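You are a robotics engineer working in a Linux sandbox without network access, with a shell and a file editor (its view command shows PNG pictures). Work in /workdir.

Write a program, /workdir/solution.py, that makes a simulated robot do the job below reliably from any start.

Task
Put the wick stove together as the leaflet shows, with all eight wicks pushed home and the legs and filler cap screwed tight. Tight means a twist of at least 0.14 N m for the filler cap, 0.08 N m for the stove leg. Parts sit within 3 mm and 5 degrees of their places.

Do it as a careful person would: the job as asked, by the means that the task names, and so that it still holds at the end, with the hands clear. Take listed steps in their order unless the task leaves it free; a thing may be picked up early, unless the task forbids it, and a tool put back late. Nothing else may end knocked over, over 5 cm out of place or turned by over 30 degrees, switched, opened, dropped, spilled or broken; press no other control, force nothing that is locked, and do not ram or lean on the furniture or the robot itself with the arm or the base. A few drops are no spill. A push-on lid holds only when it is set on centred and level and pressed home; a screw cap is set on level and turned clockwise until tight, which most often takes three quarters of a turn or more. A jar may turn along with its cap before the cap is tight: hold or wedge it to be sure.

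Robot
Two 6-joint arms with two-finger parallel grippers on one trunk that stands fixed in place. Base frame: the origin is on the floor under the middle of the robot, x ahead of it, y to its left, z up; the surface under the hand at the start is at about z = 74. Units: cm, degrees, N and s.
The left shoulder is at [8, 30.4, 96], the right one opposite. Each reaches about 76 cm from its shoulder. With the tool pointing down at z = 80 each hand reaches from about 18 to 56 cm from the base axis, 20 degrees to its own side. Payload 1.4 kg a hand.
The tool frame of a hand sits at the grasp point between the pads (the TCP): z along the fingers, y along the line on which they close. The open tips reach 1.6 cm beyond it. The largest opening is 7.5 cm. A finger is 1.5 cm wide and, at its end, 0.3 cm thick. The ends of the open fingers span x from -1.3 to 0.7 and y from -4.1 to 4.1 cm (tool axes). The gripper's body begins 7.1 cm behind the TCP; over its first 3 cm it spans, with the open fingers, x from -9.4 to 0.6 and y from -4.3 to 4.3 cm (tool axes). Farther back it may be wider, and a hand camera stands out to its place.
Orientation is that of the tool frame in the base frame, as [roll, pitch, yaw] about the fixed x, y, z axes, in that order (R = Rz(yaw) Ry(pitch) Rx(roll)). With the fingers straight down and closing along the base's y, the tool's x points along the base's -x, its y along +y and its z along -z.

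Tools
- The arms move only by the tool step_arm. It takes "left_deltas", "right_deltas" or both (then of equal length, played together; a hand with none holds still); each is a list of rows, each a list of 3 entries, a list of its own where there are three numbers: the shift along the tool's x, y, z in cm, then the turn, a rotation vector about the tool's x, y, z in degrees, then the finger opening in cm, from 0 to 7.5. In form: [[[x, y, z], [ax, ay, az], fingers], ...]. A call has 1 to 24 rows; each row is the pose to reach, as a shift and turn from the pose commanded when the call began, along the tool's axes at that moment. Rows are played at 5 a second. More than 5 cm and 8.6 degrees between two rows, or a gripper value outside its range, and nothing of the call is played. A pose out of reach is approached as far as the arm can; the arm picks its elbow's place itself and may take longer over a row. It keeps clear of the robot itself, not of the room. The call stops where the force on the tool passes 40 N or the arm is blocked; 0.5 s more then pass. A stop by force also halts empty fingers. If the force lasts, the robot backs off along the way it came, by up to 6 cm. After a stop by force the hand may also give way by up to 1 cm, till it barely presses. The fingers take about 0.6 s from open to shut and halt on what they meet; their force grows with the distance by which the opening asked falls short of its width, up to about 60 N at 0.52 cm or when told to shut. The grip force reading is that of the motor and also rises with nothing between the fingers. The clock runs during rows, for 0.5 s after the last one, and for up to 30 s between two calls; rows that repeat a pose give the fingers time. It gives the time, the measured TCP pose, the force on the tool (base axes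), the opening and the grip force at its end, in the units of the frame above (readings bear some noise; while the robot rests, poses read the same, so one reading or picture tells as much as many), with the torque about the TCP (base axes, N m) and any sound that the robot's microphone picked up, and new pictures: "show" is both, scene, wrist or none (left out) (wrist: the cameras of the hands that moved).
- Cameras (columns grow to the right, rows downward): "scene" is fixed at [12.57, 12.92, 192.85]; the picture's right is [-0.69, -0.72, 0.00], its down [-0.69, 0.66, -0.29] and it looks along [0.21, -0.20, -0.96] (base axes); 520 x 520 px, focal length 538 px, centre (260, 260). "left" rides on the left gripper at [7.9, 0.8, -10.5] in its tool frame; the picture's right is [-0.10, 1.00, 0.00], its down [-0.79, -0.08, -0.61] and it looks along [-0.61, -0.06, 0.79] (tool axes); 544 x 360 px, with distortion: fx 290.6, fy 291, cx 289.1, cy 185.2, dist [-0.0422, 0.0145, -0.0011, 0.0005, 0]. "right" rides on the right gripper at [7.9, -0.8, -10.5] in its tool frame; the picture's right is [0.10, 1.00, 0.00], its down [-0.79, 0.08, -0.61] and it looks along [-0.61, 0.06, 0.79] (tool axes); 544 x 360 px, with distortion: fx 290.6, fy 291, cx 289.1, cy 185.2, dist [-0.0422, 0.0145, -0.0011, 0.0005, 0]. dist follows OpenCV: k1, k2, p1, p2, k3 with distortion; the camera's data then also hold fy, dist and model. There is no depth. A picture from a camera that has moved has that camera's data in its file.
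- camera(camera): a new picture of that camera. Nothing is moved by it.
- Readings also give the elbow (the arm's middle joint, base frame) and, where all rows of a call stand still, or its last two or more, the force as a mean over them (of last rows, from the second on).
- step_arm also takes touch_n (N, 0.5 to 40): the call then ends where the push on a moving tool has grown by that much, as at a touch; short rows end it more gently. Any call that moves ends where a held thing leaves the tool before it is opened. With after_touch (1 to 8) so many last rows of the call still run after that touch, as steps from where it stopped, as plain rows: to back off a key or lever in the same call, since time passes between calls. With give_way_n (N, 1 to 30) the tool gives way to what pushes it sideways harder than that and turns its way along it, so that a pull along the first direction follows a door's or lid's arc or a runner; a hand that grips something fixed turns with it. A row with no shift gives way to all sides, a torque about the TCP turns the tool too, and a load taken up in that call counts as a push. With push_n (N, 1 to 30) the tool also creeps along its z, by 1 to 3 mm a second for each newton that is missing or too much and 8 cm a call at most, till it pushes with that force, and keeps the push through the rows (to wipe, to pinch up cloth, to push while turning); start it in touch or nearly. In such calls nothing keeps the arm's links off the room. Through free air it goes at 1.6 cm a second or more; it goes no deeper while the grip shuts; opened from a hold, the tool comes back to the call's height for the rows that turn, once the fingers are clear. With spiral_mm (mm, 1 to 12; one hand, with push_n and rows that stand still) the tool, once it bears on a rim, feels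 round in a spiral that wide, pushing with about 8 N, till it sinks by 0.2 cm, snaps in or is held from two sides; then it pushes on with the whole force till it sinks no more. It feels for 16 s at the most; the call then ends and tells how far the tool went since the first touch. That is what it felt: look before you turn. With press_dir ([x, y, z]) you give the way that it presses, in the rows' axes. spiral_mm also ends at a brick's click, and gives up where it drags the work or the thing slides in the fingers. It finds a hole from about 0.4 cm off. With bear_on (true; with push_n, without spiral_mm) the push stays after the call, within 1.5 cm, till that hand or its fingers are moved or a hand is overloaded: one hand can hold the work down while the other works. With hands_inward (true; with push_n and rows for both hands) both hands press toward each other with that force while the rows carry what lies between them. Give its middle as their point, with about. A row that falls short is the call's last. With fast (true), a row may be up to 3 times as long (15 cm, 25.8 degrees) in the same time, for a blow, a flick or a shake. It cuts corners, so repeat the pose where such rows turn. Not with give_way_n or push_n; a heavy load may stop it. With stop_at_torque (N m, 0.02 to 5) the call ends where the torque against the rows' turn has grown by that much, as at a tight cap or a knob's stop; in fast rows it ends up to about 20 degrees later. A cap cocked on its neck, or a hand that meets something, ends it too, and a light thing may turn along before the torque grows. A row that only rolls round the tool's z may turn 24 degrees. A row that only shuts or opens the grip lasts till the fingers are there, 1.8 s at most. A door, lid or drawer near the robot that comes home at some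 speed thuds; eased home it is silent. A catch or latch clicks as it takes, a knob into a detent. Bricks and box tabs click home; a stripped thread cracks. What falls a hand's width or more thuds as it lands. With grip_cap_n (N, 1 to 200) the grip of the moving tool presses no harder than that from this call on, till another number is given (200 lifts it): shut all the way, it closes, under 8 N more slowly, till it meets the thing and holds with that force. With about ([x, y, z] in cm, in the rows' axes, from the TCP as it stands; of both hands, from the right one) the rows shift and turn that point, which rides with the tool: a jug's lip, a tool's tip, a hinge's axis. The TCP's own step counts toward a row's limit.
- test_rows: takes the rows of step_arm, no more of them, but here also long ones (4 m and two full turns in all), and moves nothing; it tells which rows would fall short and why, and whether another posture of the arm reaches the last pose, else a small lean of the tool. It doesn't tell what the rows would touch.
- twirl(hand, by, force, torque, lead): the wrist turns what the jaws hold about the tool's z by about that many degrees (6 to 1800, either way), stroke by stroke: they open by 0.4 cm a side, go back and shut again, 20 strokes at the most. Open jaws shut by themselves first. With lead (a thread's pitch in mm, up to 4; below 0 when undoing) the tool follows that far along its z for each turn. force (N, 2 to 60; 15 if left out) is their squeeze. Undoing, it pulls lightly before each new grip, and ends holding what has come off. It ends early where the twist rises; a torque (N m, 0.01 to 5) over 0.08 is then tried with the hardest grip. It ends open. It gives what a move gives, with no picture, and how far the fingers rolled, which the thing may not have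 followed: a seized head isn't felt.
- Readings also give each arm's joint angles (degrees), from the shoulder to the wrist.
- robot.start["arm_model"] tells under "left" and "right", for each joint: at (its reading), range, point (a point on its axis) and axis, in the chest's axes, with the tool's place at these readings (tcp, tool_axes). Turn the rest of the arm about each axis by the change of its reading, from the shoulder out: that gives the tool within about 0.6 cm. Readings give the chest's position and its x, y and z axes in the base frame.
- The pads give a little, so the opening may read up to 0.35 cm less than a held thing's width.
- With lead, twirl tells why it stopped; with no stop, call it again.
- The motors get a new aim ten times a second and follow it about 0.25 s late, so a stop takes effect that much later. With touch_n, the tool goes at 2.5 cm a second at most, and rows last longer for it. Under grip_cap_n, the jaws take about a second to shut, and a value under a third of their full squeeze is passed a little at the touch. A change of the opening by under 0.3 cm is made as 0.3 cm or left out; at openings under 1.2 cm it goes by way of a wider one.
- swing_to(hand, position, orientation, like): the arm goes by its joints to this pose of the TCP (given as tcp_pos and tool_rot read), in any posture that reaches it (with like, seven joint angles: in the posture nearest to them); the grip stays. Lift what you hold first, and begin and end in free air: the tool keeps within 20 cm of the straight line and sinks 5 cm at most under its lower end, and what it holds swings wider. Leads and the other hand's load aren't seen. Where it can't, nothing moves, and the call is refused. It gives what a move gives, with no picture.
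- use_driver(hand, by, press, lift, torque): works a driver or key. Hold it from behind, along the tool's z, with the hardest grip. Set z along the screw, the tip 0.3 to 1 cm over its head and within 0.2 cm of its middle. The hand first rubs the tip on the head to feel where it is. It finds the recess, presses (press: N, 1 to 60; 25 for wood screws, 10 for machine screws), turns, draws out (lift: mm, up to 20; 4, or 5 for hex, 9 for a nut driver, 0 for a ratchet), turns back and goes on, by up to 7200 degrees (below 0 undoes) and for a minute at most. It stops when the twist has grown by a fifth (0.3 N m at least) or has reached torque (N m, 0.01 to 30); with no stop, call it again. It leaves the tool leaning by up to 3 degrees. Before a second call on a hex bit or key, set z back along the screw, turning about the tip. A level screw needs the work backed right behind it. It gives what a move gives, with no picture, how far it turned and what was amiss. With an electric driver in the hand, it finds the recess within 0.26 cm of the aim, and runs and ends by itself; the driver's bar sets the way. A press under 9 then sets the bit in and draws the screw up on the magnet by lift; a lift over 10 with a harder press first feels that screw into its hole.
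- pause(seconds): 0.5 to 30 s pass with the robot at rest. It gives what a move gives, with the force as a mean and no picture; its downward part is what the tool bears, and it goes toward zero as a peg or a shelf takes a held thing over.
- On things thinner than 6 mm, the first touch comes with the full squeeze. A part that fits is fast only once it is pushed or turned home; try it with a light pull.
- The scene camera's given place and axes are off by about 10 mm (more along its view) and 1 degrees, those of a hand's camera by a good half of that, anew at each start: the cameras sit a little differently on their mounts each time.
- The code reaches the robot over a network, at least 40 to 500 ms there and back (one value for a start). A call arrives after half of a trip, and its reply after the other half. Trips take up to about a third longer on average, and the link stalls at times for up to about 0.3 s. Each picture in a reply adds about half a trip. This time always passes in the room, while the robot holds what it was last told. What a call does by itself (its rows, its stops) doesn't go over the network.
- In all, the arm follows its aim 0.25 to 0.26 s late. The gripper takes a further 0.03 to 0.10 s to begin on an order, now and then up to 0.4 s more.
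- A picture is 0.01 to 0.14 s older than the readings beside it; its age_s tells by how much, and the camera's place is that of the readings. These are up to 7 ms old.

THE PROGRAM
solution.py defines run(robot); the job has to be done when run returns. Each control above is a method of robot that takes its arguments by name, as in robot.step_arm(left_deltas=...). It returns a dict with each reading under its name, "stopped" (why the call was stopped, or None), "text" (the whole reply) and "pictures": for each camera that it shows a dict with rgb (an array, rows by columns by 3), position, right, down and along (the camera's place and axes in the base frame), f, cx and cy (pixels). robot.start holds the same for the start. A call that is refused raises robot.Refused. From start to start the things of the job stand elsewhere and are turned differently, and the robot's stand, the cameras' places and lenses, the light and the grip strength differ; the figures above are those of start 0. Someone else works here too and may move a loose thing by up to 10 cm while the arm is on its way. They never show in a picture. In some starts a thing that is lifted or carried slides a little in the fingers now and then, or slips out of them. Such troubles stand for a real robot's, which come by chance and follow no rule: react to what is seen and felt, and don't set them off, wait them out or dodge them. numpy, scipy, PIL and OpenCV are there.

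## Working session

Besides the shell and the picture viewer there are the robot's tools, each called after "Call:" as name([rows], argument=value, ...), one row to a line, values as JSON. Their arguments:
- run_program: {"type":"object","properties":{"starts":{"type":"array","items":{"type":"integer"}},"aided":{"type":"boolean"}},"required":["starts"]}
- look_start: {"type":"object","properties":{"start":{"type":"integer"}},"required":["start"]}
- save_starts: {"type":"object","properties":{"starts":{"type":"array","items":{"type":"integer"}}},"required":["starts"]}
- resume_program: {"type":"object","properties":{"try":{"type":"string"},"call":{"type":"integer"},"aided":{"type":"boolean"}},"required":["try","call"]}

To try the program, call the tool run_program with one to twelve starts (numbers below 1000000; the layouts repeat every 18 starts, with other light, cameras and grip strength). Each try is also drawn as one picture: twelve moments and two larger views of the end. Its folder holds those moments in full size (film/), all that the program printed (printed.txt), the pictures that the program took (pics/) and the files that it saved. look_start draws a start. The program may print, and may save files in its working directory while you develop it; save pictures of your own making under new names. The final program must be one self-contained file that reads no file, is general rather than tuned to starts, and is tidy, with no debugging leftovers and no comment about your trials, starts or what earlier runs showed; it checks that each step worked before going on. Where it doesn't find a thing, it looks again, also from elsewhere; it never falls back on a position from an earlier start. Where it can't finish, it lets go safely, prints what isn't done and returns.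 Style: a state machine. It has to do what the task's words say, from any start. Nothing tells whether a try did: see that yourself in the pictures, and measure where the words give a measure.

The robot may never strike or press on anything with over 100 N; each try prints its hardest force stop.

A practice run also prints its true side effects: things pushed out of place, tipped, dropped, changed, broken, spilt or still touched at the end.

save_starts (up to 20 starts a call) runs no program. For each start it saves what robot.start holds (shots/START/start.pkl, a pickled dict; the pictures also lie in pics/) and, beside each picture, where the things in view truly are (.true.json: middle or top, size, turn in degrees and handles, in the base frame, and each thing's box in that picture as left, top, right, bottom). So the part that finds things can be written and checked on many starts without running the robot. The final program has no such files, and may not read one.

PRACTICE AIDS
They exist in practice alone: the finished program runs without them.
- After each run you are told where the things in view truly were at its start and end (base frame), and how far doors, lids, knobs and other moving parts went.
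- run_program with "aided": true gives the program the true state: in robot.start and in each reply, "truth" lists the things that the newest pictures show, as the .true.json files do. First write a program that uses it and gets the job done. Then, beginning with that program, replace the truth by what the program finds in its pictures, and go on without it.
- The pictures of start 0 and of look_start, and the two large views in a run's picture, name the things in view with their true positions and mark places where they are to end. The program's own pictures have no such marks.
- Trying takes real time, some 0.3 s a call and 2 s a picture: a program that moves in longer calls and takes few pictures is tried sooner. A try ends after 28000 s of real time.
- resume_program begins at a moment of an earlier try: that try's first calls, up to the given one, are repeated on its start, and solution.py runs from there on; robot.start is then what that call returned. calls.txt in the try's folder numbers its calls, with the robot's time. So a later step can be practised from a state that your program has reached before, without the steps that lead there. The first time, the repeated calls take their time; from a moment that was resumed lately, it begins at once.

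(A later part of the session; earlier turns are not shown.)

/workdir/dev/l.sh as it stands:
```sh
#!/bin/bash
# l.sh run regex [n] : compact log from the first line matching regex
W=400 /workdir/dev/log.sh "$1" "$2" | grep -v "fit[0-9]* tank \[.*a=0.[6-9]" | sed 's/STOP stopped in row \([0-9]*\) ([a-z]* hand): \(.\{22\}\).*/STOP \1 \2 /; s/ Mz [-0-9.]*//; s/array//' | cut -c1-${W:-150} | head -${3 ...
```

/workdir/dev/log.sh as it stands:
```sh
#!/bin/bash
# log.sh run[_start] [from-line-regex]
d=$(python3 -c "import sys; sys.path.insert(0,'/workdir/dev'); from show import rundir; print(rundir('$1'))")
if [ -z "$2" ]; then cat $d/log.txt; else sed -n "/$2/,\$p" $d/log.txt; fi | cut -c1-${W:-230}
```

```bash
cd /workdir && cat src/20_vision.py
```

```text
# ---------------------------------------------------------------------------------------------
# Shapes and their edges in a picture
# ---------------------------------------------------------------------------------------------

# Materials. At an edge, the one listed first tells which change of colour to look for.
# Cast iron shows light where it faces up, and dark elsewhere.
(FINGER, HOLE, COTTON, RED, GREEN, BRASS, PAPER, LIP, BORE, INSIDE, LIT, IRON, MESH, STEEL, WOOD,
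 NOTHING, CAST) = range(17)
CONTRAST = {FINGER: (-0.5, -0.5, -0.5), HOLE: (-0.6, -0.4, 0.0), (COTTON, WOOD): (-0.7, -0.2, 1.5),
            RED: (0.6, -1.0, 0.0), GREEN: (-1.0, 0.9, 0.0), BRASS: (0.45, 0.35, -1.0),
            PAPER: (0.3, 0.3, 0.3), LIP: (0.4, 0.4, 0.4), INSIDE: (-0.4, -0.4, -0.2),
            LIT: (0.6, -1.8, 1.3), IRON: (-0.5, -0.5, 0.0), MESH: (-0.4, -0.4, -0.2),
            WOOD: (1.0, -0.3, -0.7), (GREEN, BRASS): (-1.0, 0.5, 0.5), (LIT, IRON): (0.4, 0.4, 0.4),
            (COTTON, GREEN): (1.0, -0.9, 0.3), (COTTON, BRASS): (-0.45, -0.35, 1.0)}
BRIGHT_LINE = (0.0, 0.0, 0.0, 1.0)

# Colours, as ranges of log(red / green), log(blue / green) and log(brightness) against the table's.
COLOURS = {COTTON: ((0.045, 0.21), (-0.15, 0.14), (-0.45, 2)), LIP: ((0.04, 0.17), (-0.09, 0.16), (-0.6, 2)),
           LIT: ((0.04, 0.18), (0.015, 0.17), (-0.8, 0.45)), IRON: ((0.035, 0.19), (0.0, 0.18), (-3, -0.2)),
           BRASS: ((0.1, 0.6), (-2, -0.55), (-3, 2)), RED: ((0.55, 3), (-0.6, 0.2), (-3, 2)),
           GREEN: ((-2, -0.2), (-0.45, 0.05), (-3, 2)), WOOD: ((0.17, 0.45), (-0.48, -0.16), (-3, 2))}
COMMON_TINTS = np.array([(0, 0), (0.28, -0.29), (0.09, 0.07)])  # table, wood and grey
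TABLE_TINT = np.array([-0.08, -0.07])


def contrast_table():
    table = np.zeros((NOTHING + 1, NOTHING + 1, 4), np.float32)
    for a, b in itertools.combinations(range(NOTHING + 1), 2):
        table[a, b, :3] = CONTRAST.get((a, b), CONTRAST.get(a, 0.0))
        table[b, a] = -table[a, b]
    return table


EDGE_CONTRAST = contrast_table()


class Shape:
    """Turned surfaces with axes along z, and flat faces, each of some material."""

    def __init__(self, step=0.3):
        self.step = step
        self.cones = np.zeros((0, 8))
        self.triangles = np.zeros((0, 3, 3))
        self.triangle_material = np.zeros(0, int)
        self.creases = np.zeros((0, 6))
        self.glints = np.zeros((0, 6))

    def circle(self, radius, z, at=(0, 0)):
        count = int(np.clip(2 * np.pi * radius / self.step, 14, 100))
        a = np.arange(count) * 360.0 / count
        return np.stack([at[0] + radius * cosd(a), at[1] + radius * sind(a), z + 0 * a,
                         -sind(a), cosd(a), 0 * a], 1)

    def bead(self, radius, z):
        """Adds a rolled rim, which shows as a bright line."""
        self.glints = np.vstack([self.glints, self.circle(radius, z)])
        return self

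    def turned(self, profile, material, at=(0, 0), inner=None, creased=True):
        """Adds the surface of a profile of (radius, z), listed from the foot up and inwards."""
        for (r0, z0), (r1, z1) in zip(profile, profile[1:]):
            z1 += 1e-3 * (z0 == z1)
            row = [at[0], at[1], r0, z0, r1, z1, material, material if inner is None else inner]
            self.cones = np.vstack([self.cones, row])
        self.creases = np.vstack([self.creases] + [self.circle(r, z, at) for r, z in profile if r and creased])
        return self

    def face(self, corners, material):
        """Adds a flat face; all of it must be in sight from its first corner."""
        P = np.array(corners, float)
        fan = [[P[0], P[i], P[i + 1]] for i in range(1, len(P) - 1)]
        self.triangles = np.concatenate([self.triangles, fan])
        self.triangle_material = np.r_[self.triangle_material, [material] * len(fan)]
        for a, b in zip(P, np.roll(P, -1, 0)):
            count = int(np.clip(round(norm(b - a) / self.step), 1, 40))
            share = (np.arange(count)[:, None] + 0.5) / count
            line = np.c_[a + share * (b - a), np.tile(unit(b - a), (count, 1))]
            self.creases = np.vstack([self.creases, line])
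        self.creases = self.creases[np.unique(self.creases[:, :3].round(3), axis=0, return_index=True)[1]]
        return self

    def loft(self, sections, material):
        """Adds the solid that joins cross-sections with equally many corners."""
        self.face(sections[0], material).face(sections[-1], material)
        for A, B in zip(sections, sections[1:]):
            for i in range(len(A)):
                self.face([A[i - 1], A[i], B[i], B[i - 1]], material)
        return self

    def box(self, low, high, material, T=np.eye(4)):
        plan = [(low[0], low[1]), (high[0], low[1]), (high[0], high[1]), (low[0], high[1])]
        return self.loft([apply(T, [(x, y, z) for x, y in plan]) for z in (low[2], high[2])], material)

    def cast(self, eye, rays, up):
        """Distance to, and material of, what each ray meets first."""
        depths, materials = [np.full((len(rays), 1), 1e6)], [np.full((len(rays), 1), NOTHING)]
        if len(self.cones):
            cx, cy, r0, z0, r1, z1, outer, inner = self.cones.T
            slope = (r1 - r0) / (z1 - z0)
            ox, oy, r = eye[0] - cx, eye[1] - cy, r0 + slope * (eye[2] - z0)
            dx, dy, dz = rays[:, :1], rays[:, 1:2], rays[:, 2:]
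            a = dx * dx + dy * dy - (slope * dz) ** 2
            b = ox * dx + oy * dy - r * slope * dz
            square = b * b - a * (ox * ox + oy * oy - r * r)
            root = np.sqrt(np.maximum(square, 0))
            for sign, material in ((-1, outer), (1, inner)):
                t = (sign * root - b) / a
                z = eye[2] + t * dz
                depths.append(np.where((square > 0) & (t > 0) & ((z - z0) * (z - z1) <= 0), t, np.inf))
                materials.append(np.broadcast_to(material.astype(int), t.shape))
        if len(self.triangles):
            V = self.triangles - eye
            normals = np.cross(V, np.roll(V, -1, 1))
            volume = (V[:, 0] * normals[:, 1]).sum(1)
            sides = np.einsum("rk,tek->ert", rays, normals * np.sign(volume)[:, None, None])
            depths.append(np.where(sides.min(0) >= 0, np.abs(volume) / (sides.sum(0) + 1e-12), np.inf))
            shade = np.where(np.abs(unit(normals.sum(1)) @ up) > 0.7, LIT, IRON)
            material = np.where(self.triangle_material == CAST, shade, self.triangle_material)
            materials.append(np.broadcast_to(material, depths[-1].shape))
        depths, materials = np.hstack(depths), np.hstack(materials)
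        first = np.arange(len(rays)), depths.argmin(1)
        return depths[first], materials[first]

    def outline(self, eye):
        """Points and directions of all glints, all creases and the turned surfaces' flanks."""
        lines = [self.glints, self.creases]
        for cx, cy, r0, z0, r1, z1, _, _ in self.cones:
            count = int(abs(z1 - z0) / self.step)
            slope = (r1 - r0) / (z1 - z0)
            cosine = (r0 + slope * (eye[2] - z0)) / np.hypot(eye[0] - cx, eye[1] - cy)
            if count == 0 or abs(cosine) >= 1:
                continue
            share = (np.arange(count)[:, None] + 0.5) / count
            for sign in (-1, 1):
                a = heading(eye - (cx, cy, 0)) + sign * np.degrees(np.arccos(cosine))
                foot, top = polar(r0, a, z0), polar(r1, a, z1)
                lines.append(np.c_[(cx, cy, 0) + foot + share * (top - foot),
                                   np.tile(unit(top - foot), (count, 1))])
        lines = np.vstack(lines)
        return lines[:, :3], lines[:, 3:]


class Body:
    """A shape at a pose."""

    def __init__(self, shape, T):
        self.shape, self.T = shape, T

    @property
    def place(self):
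        return self.T[:3, 3]

    def cast(self, eye, rays):
        return self.shape.cast(apply(inverse(self.T), eye), rays @ self.T[:3, :3], self.T[2, :3])


class Shot:
    """A picture, the pose T of its camera, and the robot's own parts that show in it."""

    def __init__(self, picture, T, fingers):
        self.rgb = cv2.GaussianBlur(np.asarray(picture["rgb"], np.float32), (0, 0), 0.7)
        self.focal = np.array([picture["f"], picture.get("fy", picture["f"])], float)
        self.centre = np.array([picture["cx"], picture["cy"]], float)
        self.lens = np.array(picture.get("dist", np.zeros(5)), float)
        self.size = np.array(self.rgb.shape[1::-1])
        self.T = T
        self.fingers = [(f.shape, inverse(self.T) @ f.T) for f in fingers]
        light = cv2.GaussianBlur(self.rgb.mean(2), (0, 0), 4)[..., None] + 40
        self.slopes = [cv2.Sobel(self.rgb, cv2.CV_32F, *d) * 20 / light for d in ((1, 0), (0, 1))]
        self.relief = self.rgb.min(2) * 100 / light[..., 0]
        self.tints, self.maps = balanced_tints(self.rgb), {}

    @property
    def eye(self):
        return self.T[:3, 3]

    def from_pose(self, T, fingers=None):
        """The same picture with its camera at another pose."""
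        shot = copy.copy(self)
        shot.T = T
        if fingers is not None:
            shot.fingers = [(f.shape, inverse(T) @ f.T) for f in fingers]
        return shot

    def own_parts(self):
        return [Body(shape, self.T @ T) for shape, T in self.fingers]

    def project(self, X):
        Y = apply(inverse(self.T), X)
        depth = np.maximum(Y[..., 2], 0.1)
        x, y = Y[..., 0] / depth, Y[..., 1] / depth
        k1, k2, p1, p2, _ = self.lens
        r2 = x * x + y * y
        gain = 1 + k1 * r2 + k2 * r2 * r2
        bent = np.stack([x * gain + 2 * p1 * x * y + p2 * (r2 + 2 * x * x),
                         y * gain + 2 * p2 * x * y + p1 * (r2 + 2 * y * y)], -1)
        return bent * self.focal + self.centre

    def rays(self, pixels):
        flat = (np.asarray(pixels, float).reshape(-1, 1, 2) - self.centre) / self.focal
        flat = cv2.undistortPoints(flat, np.eye(3), self.lens)[:, 0] if len(flat) else flat[:, 0]
        return unit(np.c_[flat, np.ones(len(flat))]) @ self.T[:3, :3].T

    def shows(self, pixels, margin=3):
        return ((pixels > margin) & (pixels < self.size - 1 - margin)).all(-1)

    def likeness(self, material):
        """How far each pixel has the material's colour, from 0 to 1."""
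        if material not in self.maps:
            low, high = np.array(COLOURS[material], np.float32).T
            inside = np.minimum(self.tints - low, high - self.tints) / np.float32((0.04, 0.04, 0.2))
            self.maps[material] = np.clip(0.5 + inside.min(2), 0, 1)
        return self.maps[material]

    def beside_fingers(self):
        """1 for the pixels that do not show the camera's own gripper."""
        if FINGER not in self.maps:
            pixels = np.stack(np.meshgrid(*(np.arange(2, n, 4) for n in self.size)), -1)
            free = cast_all(self.own_parts(), self.eye, self.rays(pixels))[1] == NOTHING
            free = cv2.erode(free.reshape(pixels.shape[:2]).astype(np.float32), np.ones((3, 3), np.uint8))
            self.maps[FINGER] = cv2.resize(free, self.size, interpolation=cv2.INTER_NEAREST)
        return self.maps[FINGER]

    def uncovered(self, hulls):
        """1 for the pixels that show neither the gripper nor one of the hulls (sets of points)."""
        free = self.beside_fingers().copy()
        for points in hulls:
            points = points[apply(inverse(self.T), points)[:, 2] > 2]
            if len(points) > 2:
                corners = cv2.convexHull(np.clip(self.project(points), -3000, 3000).astype(np.int32))
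                cv2.fillConvexPoly(free, corners, 0)
                cv2.polylines(free, [corners], True, 0, 5)
        return free

    def beside_cloth(self):
        """1 for the pixels that show no blue checked cloth."""
        blue = (self.tints[..., 1] > 0.22).astype(np.float32)
        return 1 - cv2.morphologyEx(cv2.medianBlur(blue, 3), cv2.MORPH_CLOSE, np.ones((29, 29), np.uint8))

    def sight(self, points, free):
        """How well each of a grid of points can be made out, from 0 to 1."""
        pixels, distance = self.project(points), norm(points - self.eye)
        clear = (sample(free, pixels) > 0.5) & self.shows(pixels, 10) & (distance < FARTHEST)
        return clear * np.minimum(1, 32 / distance) ** 2

    def edge_strength(self, pixels, normals, contrast):
        """How well the picture at pixels [edge, trial] shows each edge's change of colour."""
        sx, sy = (sample(s, pixels) for s in self.slopes)
        across = sx * normals[:, None, :1] + sy * normals[:, None, 1:]
        known = np.abs(contrast).sum(1)[:, None] > 0
        strength = np.where(known, (across * contrast[:, None, :3]).sum(-1), 0.6 * norm(across))
        glint = contrast[:, 3] > 0
        if glint.any():
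            a, b, c = (sample(self.relief, pixels[glint] + d * normals[glint, None]) for d in (-2, 0, 2))
            strength[glint] = b - 0.5 * (a + c) - 0.25 * np.abs(a - c)
        return strength


def balanced_tints(rgb):
    """The colours of a picture, freed of the camera's cast and gain."""
    logs = np.log(rgb + 8)
    tints = np.stack([logs[..., 0] - logs[..., 1], logs[..., 2] - logs[..., 1], logs.mean(2)], 2)
    some = tints[::8, ::8].reshape(-1, 3)
    casts = TABLE_TINT + np.array(list(itertools.product(np.arange(-0.06, 0.061, 0.015), repeat=2)))
    near = np.stack([np.exp(-(cdist(casts + tint, some[:, :2]) / 0.025) ** 2) for tint in COMMON_TINTS])
    best = np.sqrt(near.mean(2)).sum(0).argmax()
    weights = near[:2, best].sum(0) + 1e-6
    return tints - np.float32([*casts[best], np.average(some[:, 2], weights=weights)])


def stated_camera(picture):
    U, _, Vt = np.linalg.svd(np.stack([picture["right"], picture["down"], picture["along"]], 1))
    return pose(picture["position"], U @ Vt)


def sample(image, pixels):
    """Image values at pixels [n, m, 2]; 0 outside the image."""
    pixels = np.clip(pixels, -9, 9999).astype(np.float32)
    return cv2.remap(image, pixels[..., 0], pixels[..., 1], cv2.INTER_LINEAR)


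def cast_all(bodies, eye, rays):
    depths, materials = (np.array(v) for v in zip(*[b.cast(eye, rays) for b in bodies]))
    first = depths.argmin(0), np.arange(len(rays))
    return depths[first], materials[first]


class Edges:
    """The points at which some bodies should show an edge in a shot."""

    def __init__(self, shot, bodies, others=()):
        self.shot = shot
        scene = [*bodies, *others, *shot.own_parts()]
        outlines = [(b.T, *b.shape.outline(apply(inverse(b.T), shot.eye))) for b in bodies]
        X = np.vstack([apply(T, points) for T, points, _ in outlines])
        along = np.vstack([directions @ T[:3, :3].T for T, _, directions in outlines])
        glint = np.concatenate([np.arange(len(o[1])) < len(b.shape.glints) for b, o in zip(bodies, outlines)])
        keep = shot.shows(shot.project(X))
        X, along, glint = X[keep], along[keep], glint[keep]
        keep = cast_all(scene, shot.eye, unit(X - shot.eye))[0] > norm(X - shot.eye) - 0.06
        X, along, glint = X[keep], along[keep], glint[keep]
        pixels = shot.project(X)
        normals = unit((shot.project(X + 0.01 * along) - pixels)[:, ::-1] * (1, -1))
        probes = pixels + np.array([-1.6, -0.1, 0.1, 1.6])[:, None, None] * normals
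        m = cast_all(scene, shot.eye, shot.rays(probes))[1].reshape(4, -1)
        keep = (m[0] == m[1]) & (m[2] == m[3]) & (m[1] != m[2]) | glint
        if shot.fingers:
            keep &= m.min(0) != FINGER
        self.X, self.normals, self.sides = X[keep], normals[keep], m[1:3].T[keep]
        self.contrast = np.where(glint[:, None], BRIGHT_LINE, EDGE_CONTRAST[m[2], m[1]])[keep]

    def __len__(self):
        return len(self.X)

    def thinned(self, count):
        keep = np.unique(np.linspace(0, len(self) - 1, min(count, len(self))).astype(int))
        self.X, self.normals, self.sides, self.contrast = (
            values[keep] for values in (self.X, self.normals, self.sides, self.contrast))
        return self

    def scores(self, pixels):
        """Mean clipped edge strength for trial places pixels [edge, trial]."""
        return np.clip(self.shot.edge_strength(pixels, self.normals, self.contrast), -10, 25).mean(0)

    def colour_scores(self, pixels, material, likeness):
        """How far the material's colour lies on its side of the outline, and only there."""
        side = np.diff((self.sides == material).astype(int))[:, 0]
        step = 1.8 * (side[:, None] * self.normals)[side != 0, None]
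        if len(step) == 0:
            return np.zeros(pixels.shape[1])
        inner, outer = (sample(likeness, pixels[side != 0] + d) for d in (step, -1.5 * step))
        return (inner - outer).mean(0)

    def best_shift(self, reach):
        """The shift of the whole outline in the picture that matches best."""
        steps = np.arange(-reach, reach + 1, 2.0 if reach > 12 else 1.0)
        shifts = np.stack(np.meshgrid(steps, steps), -1).reshape(-1, 2)
        few = copy.copy(self).thinned(120)
        scores = few.scores(self.shot.project(few.X)[:, None] + shifts)
        return shifts[np.argmax(scores * (1 - 0.1 * (norm(shifts) / reach) ** 2))]

    def search(self, pixels, reach):
        """The strongest edge near each of the pixels along its normal: place and strength."""
        steps = np.arange(-reach - 0.5, reach + 0.51, 0.5)
        trials = pixels[:, None] + steps[:, None] * self.normals[:, None]
        strength = self.shot.edge_strength(trials, self.normals, self.contrast)
        i = np.clip((strength * np.exp(-0.5 * (steps / reach) ** 2)).argmax(1), 1, len(steps) - 2)
        a, b, c = (strength[np.arange(len(i)), i + k] for k in (-1, 0, 1))
        offset = steps[i] + 0.5 * np.clip(0.5 * (a - c) / np.minimum(a - 2 * b + c, -1e-6), -1, 1)
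        return pixels + offset[:, None] * self.normals, b


class Fit:
    """The outcome of a fit: the motion that it made, and how well the edges then agree."""

    def __init__(self, motion, agreement, points):
        self.motion, self.agreement, self.points = motion, agreement, points

    def good(self, agreement=0.5, points=15):
        return self.agreement >= agreement and self.points >= points


def fit(shots, bodies, spread, others=(), frame=None, jump=0, reaches=(5, 3.5, 2.5, 2, 2)):
    """Moves the bodies together till their edges lie on those in the shots.

    spread: how far they may be off, as three shifts along and three turns about frame's axes.
    jump: how far off they may be in the pictures, in pixels, if more than the first reach.
    """
    frame = pose(bodies[0].place) if frame is None else frame
    start = [b.T for b in bodies]
    spread, x = np.asarray(spread, float), np.zeros(6)
    motion, agreement, count = np.eye(4), 0.0, 0
    for turn, reach in enumerate(reaches):
        if turn in (0, 1, 3):
            sets = [e for e in (Edges(s, bodies, others) for s in shots) if len(e) >= 4]
            local = [apply(inverse(motion @ frame), e.X) for e in sets]
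        if not sets:
            return Fit(motion, 0.0, 0)
        targets, weights = [], []
        for e, P in zip(sets, local):
            shift = e.best_shift(jump) if jump and turn == 0 else 0.0
            found, strength = e.search(e.shot.project(apply(motion @ frame, P)) + shift, reach)
            targets.append(found)
            weights.append(np.clip((strength - 2) / 10, 0, 1) / max(1.0, len(e) / 60))
        weights = np.concatenate(weights)
        for inner in range(4):
            F = motion @ frame
            rows, errors = [], []
            for e, P, found in zip(sets, local, targets):
                X = apply(F, P)
                pixels = e.shot.project(X)
                pull = np.stack([((e.shot.project(X + 0.01 * axis) - pixels) * e.normals).sum(1) / 0.01
                                 for axis in F[:3, :3].T], 1)
                rows.append(np.c_[pull, np.radians(np.cross(P, pull))])
                errors.append(((found - pixels) * e.normals).sum(1))
            J, errors = np.vstack(rows), np.concatenate(errors)
            tolerance = max(0.8, reach / 4) + (jump if turn == inner == 0 else 0)
            w = weights / (1 + (errors / tolerance) ** 2) / 0.7 ** 2
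            x += np.linalg.solve(J.T @ (J * w[:, None]) + np.diag(spread ** -2),
                                 J.T @ (w * errors) - x / spread ** 2)
            motion = frame @ pose(x[:3], from_rotvec(x[3:])) @ inverse(frame)
        for b, T in zip(bodies, start):
            b.T = motion @ T
        count = len(errors)
        agreement = float(np.mean((np.abs(errors) < 1.2) & (weights > 0.25 * weights.max())))
    return Fit(motion, agreement, count)


def match(shots, bodies, spread, enough=0.7, tries=5, frame=None, **options):
    """Fits from several starting poses within the spread and keeps the best outcome."""
    frame = pose(bodies[0].place) if frame is None else frame
    start, best = [b.T for b in bodies], Fit(np.eye(4), -1.0, 0)
    chance = np.random.default_rng(1)
    for attempt in range(tries):
        x = chance.uniform(-1, 1, 6) * spread * (attempt > 0)
        nudge = frame @ pose(x[:3], from_rotvec(x[3:])) @ inverse(frame)
        for b, T in zip(bodies, start):
            b.T = nudge @ T
        outcome = fit(shots, bodies, spread, frame=nudge @ frame, **options)
        if outcome.agreement > best.agreement:
            best = Fit(outcome.motion @ nudge, outcome.agreement, outcome.points)
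        if best.agreement >= enough:
            break
    for b, T in zip(bodies, start):
        b.T = best.motion @ T
    return best



SCAN_STEP, SCAN_TILE, FARTHEST = 0.3, 20, 65.0


def grid(low, high):
    x, y = (np.arange(a, b, SCAN_STEP) for a, b in zip(low[:2], high[:2]))
    return np.stack(np.meshgrid(x, y, [TABLE], indexing="ij"), -1)[:, :, 0]


class Sketch:
    """What is looked for in a search: a shape in some postures, a point on it and its colour there."""

    def __init__(self, shape, mark, colour=None, turns=(0,), posture=np.eye(4), least=0.3):
        self.shape, self.mark, self.colour, self.least = shape, np.array(mark, float), colour, least
        self.postures = [pose(R=rot_z(a)) @ posture for a in turns]

    def scan(self, shot, likeness, posture, places, wanted):
        """How well a shot shows the sketch at those of a grid of places that are wanted."""
        scores = np.zeros(places.shape[:2], np.float32)
        bare = shot.from_pose(shot.T, ())
        for i, j in itertools.product(*(range(0, n, SCAN_TILE) for n in places.shape[:2])):
            part = np.s_[i:i + SCAN_TILE, j:j + SCAN_TILE]
            if wanted[part].any():
                spots = places[part][wanted[part]]
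                edges = Edges(bare, [Body(self.shape, shifted(posture, spots.mean(0)))]).thinned(40)
                if len(edges) >= 8:
                    pixels = shot.project(edges.X[:, None] + (spots - spots.mean(0)))
                    sharp = np.clip(edges.scores(pixels) / 12, 0, 1)
                    fitting = sharp if self.colour is None else edges.colour_scores(pixels, self.colour, likeness)
                    scores[part][wanted[part]] = np.sqrt(sharp * np.maximum(fitting, 0))
        return cv2.dilate(scores, np.ones((5, 5), np.uint8))

    def evidence(self, shots, places, hulls):
        """How well the shots together show each posture at each of the places, from 0 to 1."""
        total, count = np.zeros((len(self.postures), *places.shape[:2])), np.zeros(places.shape[:2])
        marks = places + apply(self.postures[0], self.mark)
        for shot in shots:
            free = shot.uncovered(hulls) * shot.beside_cloth()
            sight = shot.sight(marks, free)
            likeness = free if self.colour is None else free * shot.likeness(self.colour)
            wanted = sight * sample(cv2.dilate(likeness, np.ones((3, 3), np.uint8)), shot.project(marks)) > 0.1
            total += [sight * self.scan(shot, likeness, posture, places, wanted) for posture in self.postures]
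            count += sight
        return np.array([cv2.GaussianBlur(t / (count + 0.5), (0, 0), 1) for t in total])
```

```bash
cd /workdir && cat dev/x4.py dev/hooks.py dev/build.py; cat dev/x5.py
```

```text
# full run with checkpoints and truth notes; RESUME='path' continues from a checkpoint; UNTIL=n stops after n seats
TRUE={'filler cap':'filler cap','wick':'cotton wick','narrow sleeve':'narrow pierced sleeve','flame spreader':'flame spreader','wide sleeve':'wide pierced sleeve','casing':'burner casing','leg':'stove leg','top ring':'top ring','pan rest':'pan rest'}
def true_offset(w):
    L=w.hands[0].link.state.get('truth',[]); tank=[t for t in L if t['name']=='stove tank']
    if not tank or not w.seat: return ''
    F=pose((*tank[0]['centre'][:2],74),rot_z(tank[0]['yaw']+90)); want=w.seat.T[:3,3]+w.seat.kind.height/2*UP
    P=[(apply(inverse(F),t['centre'])-want,t.get('tilt')) for t in L if t['name']==TRUE[w.seat.kind.name]]
    return min(P,key=lambda p:norm(p[0])) if P else ''
def _state(name):
    f=getattr(Assembly,name)
    def g(self):
        if name=='choose':
            checkpoint(self,f'{len(self.seats)-len(self.open_seats())} done')
            if len(self.seats)-len(self.open_seats())>=globals().get('UNTIL',99): return None
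        else: note('--',name,self.seat.kind.name if self.seat else '',true_offset(self) if name in('fasten','release','recover') else '')
        try: r=f(self)
        except Trouble as e: note('!! TROUBLE',e); raise
        if name=='inspect': note('   TRUE',true_offset(self))
        if name=='start':
            for t in self.things:
                if t.kind is not WICK: note('THING',t.kind.name,t.middle,round(tilt(t.T)),round(heading(t.T[:3,0])))
        return r
    g.__name__=name; setattr(Assembly,name,g)
for n in [n for n,f in vars(Assembly).items() if callable(f) and f.__code__.co_argcount==1 and n not in('open_seats',)]: _state(n)
_plan=Worker.plan
def _p(self,*a,**k):
    t=time.time(); p=_plan(self,*a,**k); note('   PLAN',p.thing.kind.name,p.thing.place,'%.0fs'%(time.time()-t),p.hand.side,p.grip.pitch,p.grip.width,round(p.price,1),'' if p.direct else p.goal[:3,3]); return p
Worker.plan=_p
_bring=Worker.pose_to_bring
def _b(self,*a):
    r=_bring(self,*a); note('   OFF',np.array(r[1])); return r
Worker.pose_to_bring=_b
def body(robot):
    link=Link(robot)
    if 'RESUME' in globals():
        w=restore(RESUME,link); fresh=leaflet_seats()
        for a,b in zip(w.seats,fresh): b.thing=a.thing
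        w.seats=fresh; w.work(w.choose)
    else:
        w=Assembly(link); w.seats=[x for x in w.seats if x.kind not in globals().get('SKIP',())]; w.work(w.start)
run=dev_run(body)


# ======================= development hooks =======================
import os, io, pickle, time, sys, traceback
np.set_printoptions(precision=2, suppress=True, linewidth=220)
DEV = dict(n=0, log=None, fits=[], t0=time.time(), calls=[], last=None, pics=0)
def note(*a):
    DEV['log'].write(' '.join(str(x) for x in a) + '\n'); DEV['log'].flush()
_call = Link.call
def _logged(self, control, **k):
    DEV['n'] += 1
    r = _call(self, control, **k)
    side = [s for s in ('left', 'right') if s + '_deltas' in k or k.get('hand') == s]
    if control != 'camera':
        opts = {a: (np.round(b, 2).tolist() if not isinstance(b, (str, bool)) else b) for a, b in k.items() if 'deltas' not in a}
        s = side[0] if side else 'left'
        extra = {a[-25:]: b for a, b in r.items() if not a.startswith(('left', 'right', 'chest')) and a not in ('stopped', 'text', 'clock', 'pictures', 'truth', 'arm_model') and 'so far' not in a}
        rows = k.get(s + '_deltas')
        J = lambda v, d: ','.join(f'{x:.{d}f}' for x in v)
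        note(f"#{DEV['n']} t{r['clock']:.0f} {s[0]}", f"{len(rows)}x {norm(np.array(rows[-1][0])):.1f}cm {norm(np.array(rows[-1][1])):.0f}d" if rows else control, *[f'{a[:6]}={b}' for a, b in opts.items() if a not in ('press_dir', 'hand')], '>', J(r[s + '_tcp_pos'], 2), 'F', J(r[s + '_force'], 0), 'Mz', r[s + '_moment'][2], 'o', r[s + '_opening'], ('STOP ' + r['stopped']) if r['stopped'] else '', extra or '')
    else:
        r['pictures'][k['camera']]['call'] = (DEV['n'], k['camera'], DEV['pics']); DEV['pics'] += 1
    DEV['last'] = r
    return r
Link.call = _logged
_shot_init = Shot.__init__
def _init(self, picture, *a, **k):
    _shot_init(self, picture, *a, **k); self.call = picture.get('call', (0, 'x', -1)); self.dir = os.getcwd()
Shot.__init__ = _init
def _shapes():
    d = {('kind', k.name): k.shape for k in globals().values() if isinstance(k, Kind) and k.shape}
    d.update({('finger', s): f for s, f in FINGER_SHAPES.items()}); d['palm', 0] = PALM
    d.update({('sketch', k.name + str(i)): x.shape for k, L in SKETCHES.items() for i, x in enumerate(L) if x.shape is not k.shape})
    return d
_match = match
def match(shots, bodies, spread, *a, **k):
    names = {id(v): n for n, v in _shapes().items()}
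    pack = lambda B: [(names.get(id(b.shape)), b.T.copy()) for b in B]
    before = pack(bodies); t = time.time()
    out = _match(shots, bodies, spread, *a, **k)
    name = (before[0][0] or ('', '?'))[1]
    c = apply(before[0][1], [0, 0, 0])
    note(f"   fit{len(DEV['fits'])} {name} {[s.call[0] for s in shots]} a={out.agreement:.2f} n={out.points} d={','.join('%.2f' % x for x in apply(out.motion, c) - c)} r={','.join('%.1f' % x for x in to_rotvec(out.motion))}")
    DEV['fits'].append(dict(shots=[(s.call, s.T.copy(), [(names[id(f)], T) for f, T in s.fingers]) for s in shots], before=before, after=pack(bodies), spread=spread, a=a, k={**k, 'others': pack(k.get('others', ()))}, agreement=out.agreement))
    return out
_evidence = Sketch.evidence
def _ev(self, shots, places, hulls):
    t = time.time(); E = _evidence(self, shots, places, hulls); best = E.max(0); out = []
    for k in range(4):
        i = np.unravel_index(best.argmax(), best.shape); out.append(f'{best[i]:.2f}@{places[i][0]:.0f},{places[i][1]:.0f}'); best[norm((places - places[i])[..., :2]) < 3] = 0
    note('   EV', [k.name for k, L in SKETCHES.items() if self in L][0], len(shots), *out, '%.1fs' % (time.time() - t)); return E
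Sketch.evidence = _ev
class _P(pickle.Pickler):
    def persistent_id(self, o):
        if isinstance(o, Kind): return ('kind', o.name)
        if isinstance(o, Link): return ('link',)
        if isinstance(o, Shape): return ('shape', [n for n, v in _shapes().items() if v is o][0])
        if isinstance(o, type) and globals().get(o.__name__) is o: return ('class', o.__name__)
    def reducer_override(self, o):
        if globals().get(type(o).__name__) is type(o): return object.__new__, (type(o),), o.__dict__
        return NotImplemented
def checkpoint(obj, label=''):
    os.makedirs('cp', exist_ok=True)
    with open(f"cp/{DEV['n']}.pkl", 'wb') as f: _P(f).dump(obj)
    note(f"== checkpoint {DEV['n']} {label} real {time.time() - DEV['t0']:.0f}s")
def restore(path, link):
    class U(pickle.Unpickler):
        def persistent_load(self, p):
            if p[0] == 'kind': return [k for k in globals().values() if isinstance(k, Kind) and k.name == p[1]][0]
            if p[0] == 'shape': return _shapes()[p[1]]
            return link if p[0] == 'link' else globals()[p[1]]
    DEV['n'] = int(os.path.basename(path)[:-4])
    return U(open(path, 'rb')).load()
def truth(link, name): return [t for t in link.state.get('truth', []) if t['name'] == name]
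def dev_run(body):
    def run(robot):
        DEV['log'] = open('log.txt', 'w')
        try: body(robot)
        except Exception:
            note(traceback.format_exc()); print(traceback.format_exc()[-150:])
        finally:
            pickle.dump((DEV['fits'], DEV['pics']), open('fits.pkl', 'wb')); note('real %.0f s' % (time.time() - DEV['t0']))
    return run
import sys,glob
# build.py [extra files...] : src/*.py (+ dev/hooks.py + extras) -> solution.py ; KEY=VALUE args are appended
src='\n\n'.join(open(f).read().strip('\n')+'\n' for f in sorted(glob.glob('/workdir/src/*.py')))
files=[a for a in sys.argv[1:] if '=' not in a]
if files: src+=open('/workdir/dev/hooks.py').read()+''.join('\n'+a+'\n' for a in sys.argv[1:] if '=' in a)+''.join('\n'+open('/workdir/dev/'+f).read() for f in files)
compile(src,'solution.py','exec'); open('/workdir/solution.py','w').write(src); print(len(src.splitlines()),'lines')
def insert(self):
    seat, hand = self.seat, self.job.hand; mode = int(os.getcwd().split('start')[-1]) // 18; watcher = self.other(hand)
    def TR(): watcher.shot(); note('      TRUE', true_offset(self))
    tool = raised(self.steer(hand, self.goal(seat.hover), 0.2), -seat.hover)
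    hand.follow([raised(tool, seat.hover - 2.3)], step=0.5, touch_n=16); TR()
    if mode == 0:
        for f in (10, 15, 20, 25, 30, 30): hand.send([hand.aim] * 15, push_n=f); TR()
        hand.follow([hand.tool]); hand.grip(1.6); hand.grip(0); hand.send([hand.aim] * 20, push_n=30); TR()
    if mode == 1:
        for f in (10, 15, 20, 25, 30, 30): hand.send([hand.aim] * 15, push_n=f, give_way_n=2); TR()
    if mode == 2:
        for k in range(7):
            hand.follow([hand.tool]); hand.grip(1.4); hand.grip(0); note('   relieved', hand.force)
            hand.follow([raised(hand.tool, -2.2)], step=0.5, touch_n=30); TR()
    if mode == 3:
        for k in range(9):
            T = raised(tool, max(seat.hover - 3.5 - 1.2 * k, -2.2))
            if hand.settle(T, 0.3): hand.follow([hand.tool])
            TR()
    hand.shot()
    return self.release
insert.__name__ = 'insert'; Assembly.insert = insert; _state('insert')
```

```bash
cd /workdir && W=120 dev/l.sh 20_54 "-- insert wick" 34; echo -----;  W=120 dev/l.sh 20_36 "-- insert wick" 44 | tail -38
```

```text
-- insert wick 
   fit37 tank [66] a=1.00 n=60 d=-0.17,-0.02,-0.05 r=0.1,0.3,0.1
   fit39 wick [66, 67] a=0.92 n=149 d=-0.11,-0.08,0.05 r=0.1,0.2,-0.0
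   OFF [0.13 1.65 0.49]
#68 t124 r 3x 1.6cm 0d > 45.58,2.47,94.95 F -8,-7,-4 o 0.67  
   fit42 wick [69, 70] a=0.90 n=143 d=-0.03,-0.03,0.02 r=0.0,-0.0,-0.0
   OFF [0.07 0.05 0.33]
#71 t127 r 6x 0.2cm 0d > 45.45,2.56,94.85 F 3,3,1 o 0.67  
#72 t128 r 5x 2.3cm 0d touch_=16 > 45.50,2.50,92.98 F 0,-0,3 o 0.67  
      TRUE (([-0.04, -0.08,  7.3 ]), 0)
#74 t130 r 6x 1.2cm 0d > 45.51,2.55,91.58 F 1,1,3 o 0.67  
      TRUE (([-0.04, -0.08,  5.8 ]), 0)
#76 t132 r 6x 1.2cm 0d > 45.55,2.53,90.34 F 2,1,2 o 0.67  
      TRUE (([0.05, 0.03, 4.6 ]), 0)
#78 t134 r 6x 1.2cm 0d > 45.56,2.55,89.11 F -3,-2,-0 o 0.67  
      TRUE (([ 0.06, -0.07,  3.4 ]), 0)
#80 t136 r 6x 1.2cm 0d > 45.60,2.49,87.98 F 2,2,2 o 0.67  
      TRUE (([ 0.06, -0.07,  2.2 ]), 0)
#82 t138 r 6x 1.2cm 0d > 45.59,2.53,86.75 F 2,2,2 o 0.67  
      TRUE (([0.05, 0.03, 1.  ]), 0)
#84 t140 r 6x 1.2cm 0d > 45.55,2.51,86.33 F -3,-3,12 o 0.67  
      TRUE (([ 0.06, -0.07,  0.8 ]), 1)
#86 t142 r 6x 1.2cm 0d > 45.54,2.52,85.83 F -10,-8,25 o 0.67  
      TRUE (([0.05, 0.03, 0.8 ]), 0)
#88 t143 r 6x 0.8cm 0d > 45.48,2.51,85.47 F -12,-10,32 o 0.67  
      TRUE (([0.05, 0.03, 0.8 ]), 0)
#90 t145 r 6x 0.0cm 0d > 45.38,2.51,85.37 F -8,-8,32 o 0.67  
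      TRUE (([0.05, 0.03, 0.8 ]), 0)
-- release wick (([0.05, 0.03, 0.8 ]), 0)
#93 t146 r 1x 2.0cm 0d > 45.61,2.58,86.25 F -9,-7,12 o 0.67  
#94 t147 r 1x 0.0cm 0d > 45.40,2.42,85.36 F -4,-2,0 o 2.18  
#95 t148 r 2x 2.4cm 0d > 45.33,2.44,87.69 F 0,-0,-2 o 2.18  
-- inspect wick 
   fit46 wick [97, 98] a=0.71 n=38 d=0.01,0.04,0.22 r=0.0,0.2,0.0
-----
#69 t125 r 2x 0.2cm 1d > 45.73,2.48,94.78 F 2,1,1 o 0.7  
   fit44 wick [70, 71] a=0.92 n=139 d=-0.02,-0.02,0.02 r=0.0,-0.0,-0.0
   OFF [ 0.1  -0.16  0.3 ]
#72 t128 r 6x 0.1cm 0d > 45.77,2.45,94.90 F 2,1,1 o 0.7  
#73 t129 r 5x 2.3cm 0d touch_=16 > 45.71,2.51,92.74 F 3,2,3 o 0.7  
      TRUE (([ 0.06, -0.07,  7.1 ]), 0)
#75 t130 r 1x 0.1cm 0d > 45.71,2.52,92.77 F -4,-2,-1 o 0.7  
#76 t132 r 1x 0.0cm 0d > 45.69,2.54,92.79 F -1,-2,-1 o 1.41  
#77 t133 r 1x 0.0cm 0d > 45.67,2.56,92.79 F -0,0,-0 o 0.7  
   relieved [-0.1  0.4 -0.1]
#78 t134 r 5x 2.1cm 0d touch_=30 > 45.69,2.50,90.85 F -3,-2,4 o 0.7  
      TRUE (([ 0.06, -0.07,  5.2 ]), 0)
#80 t135 r 1x 0.3cm 0d > 45.70,2.48,90.95 F -7,-4,-1 o 0.7  
#81 t137 r 1x 0.0cm 0d > 45.67,2.53,90.97 F -1,-2,-1 o 1.41  
#82 t138 r 1x 0.0cm 0d > 45.71,2.48,90.98 F 1,1,0 o 0.7  
   relieved [0.8 0.9 0.2]
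#83 t139 r 5x 2.1cm 0d touch_=30 > 45.69,2.55,89.14 F -0,1,4 o 0.7  
      TRUE (([ 0.06, -0.07,  3.5 ]), 0)
#85 t140 r 1x 0.4cm 0d > 45.65,2.56,89.23 F -5,-5,0 o 0.7  
#86 t142 r 1x 0.0cm 0d > 45.64,2.59,89.26 F -0,-1,0 o 1.41  
#87 t144 r 1x 0.0cm 0d > 45.63,2.60,89.28 F -1,-0,-0 o 0.7  
   relieved [-0.6 -0.3 -0.3]
#88 t145 r 5x 2.1cm 0d touch_=30 > 45.66,2.58,87.33 F -1,-1,3 o 0.7  
      TRUE (([0.05, 0.03, 1.7 ]), 1)
#90 t146 r 1x 0.2cm 0d > 45.71,2.56,87.37 F -6,-4,0 o 0.7  
#91 t148 r 1x 0.0cm 0d > 45.68,2.60,87.41 F -1,-0,0 o 1.41  
#92 t149 r 1x 0.0cm 0d > 45.71,2.57,87.40 F 3,2,1 o 0.7  
   relieved [2.9 1.9 1.2]
#93 t150 r 5x 2.1cm 0d touch_=30 > 45.59,2.59,86.18 F -0,0,16 o 0.7  
      TRUE (([ 0.06, -0.07,  0.8 ]), 1)
#95 t151 r 1x 1.0cm 0d > 45.54,2.71,86.40 F 4,3,4 o 0.7  
#96 t152 r 1x 0.0cm 0d > 45.55,2.68,86.28 F -4,-2,-0 o 1.41  
#97 t153 r 1x 0.0cm 0d > 45.56,2.67,86.27 F 1,0,2 o 0.7  
   relieved [1.4 0.5 2.4]
#98 t155 r 5x 2.1cm 0d touch_=30 > 45.58,2.70,85.78 F -6,-6,26 o 0.7  
      TRUE (([0.05, 0.03, 0.8 ]), 0)
#100 t156 r 1x 1.7cm 1d > 45.62,2.70,86.17 F -3,-3,6 o 0.7  
#101 t157 r 1x 0.0cm 0d > 45.55,2.67,85.90 F -2,-2,1 o 1.41  
```

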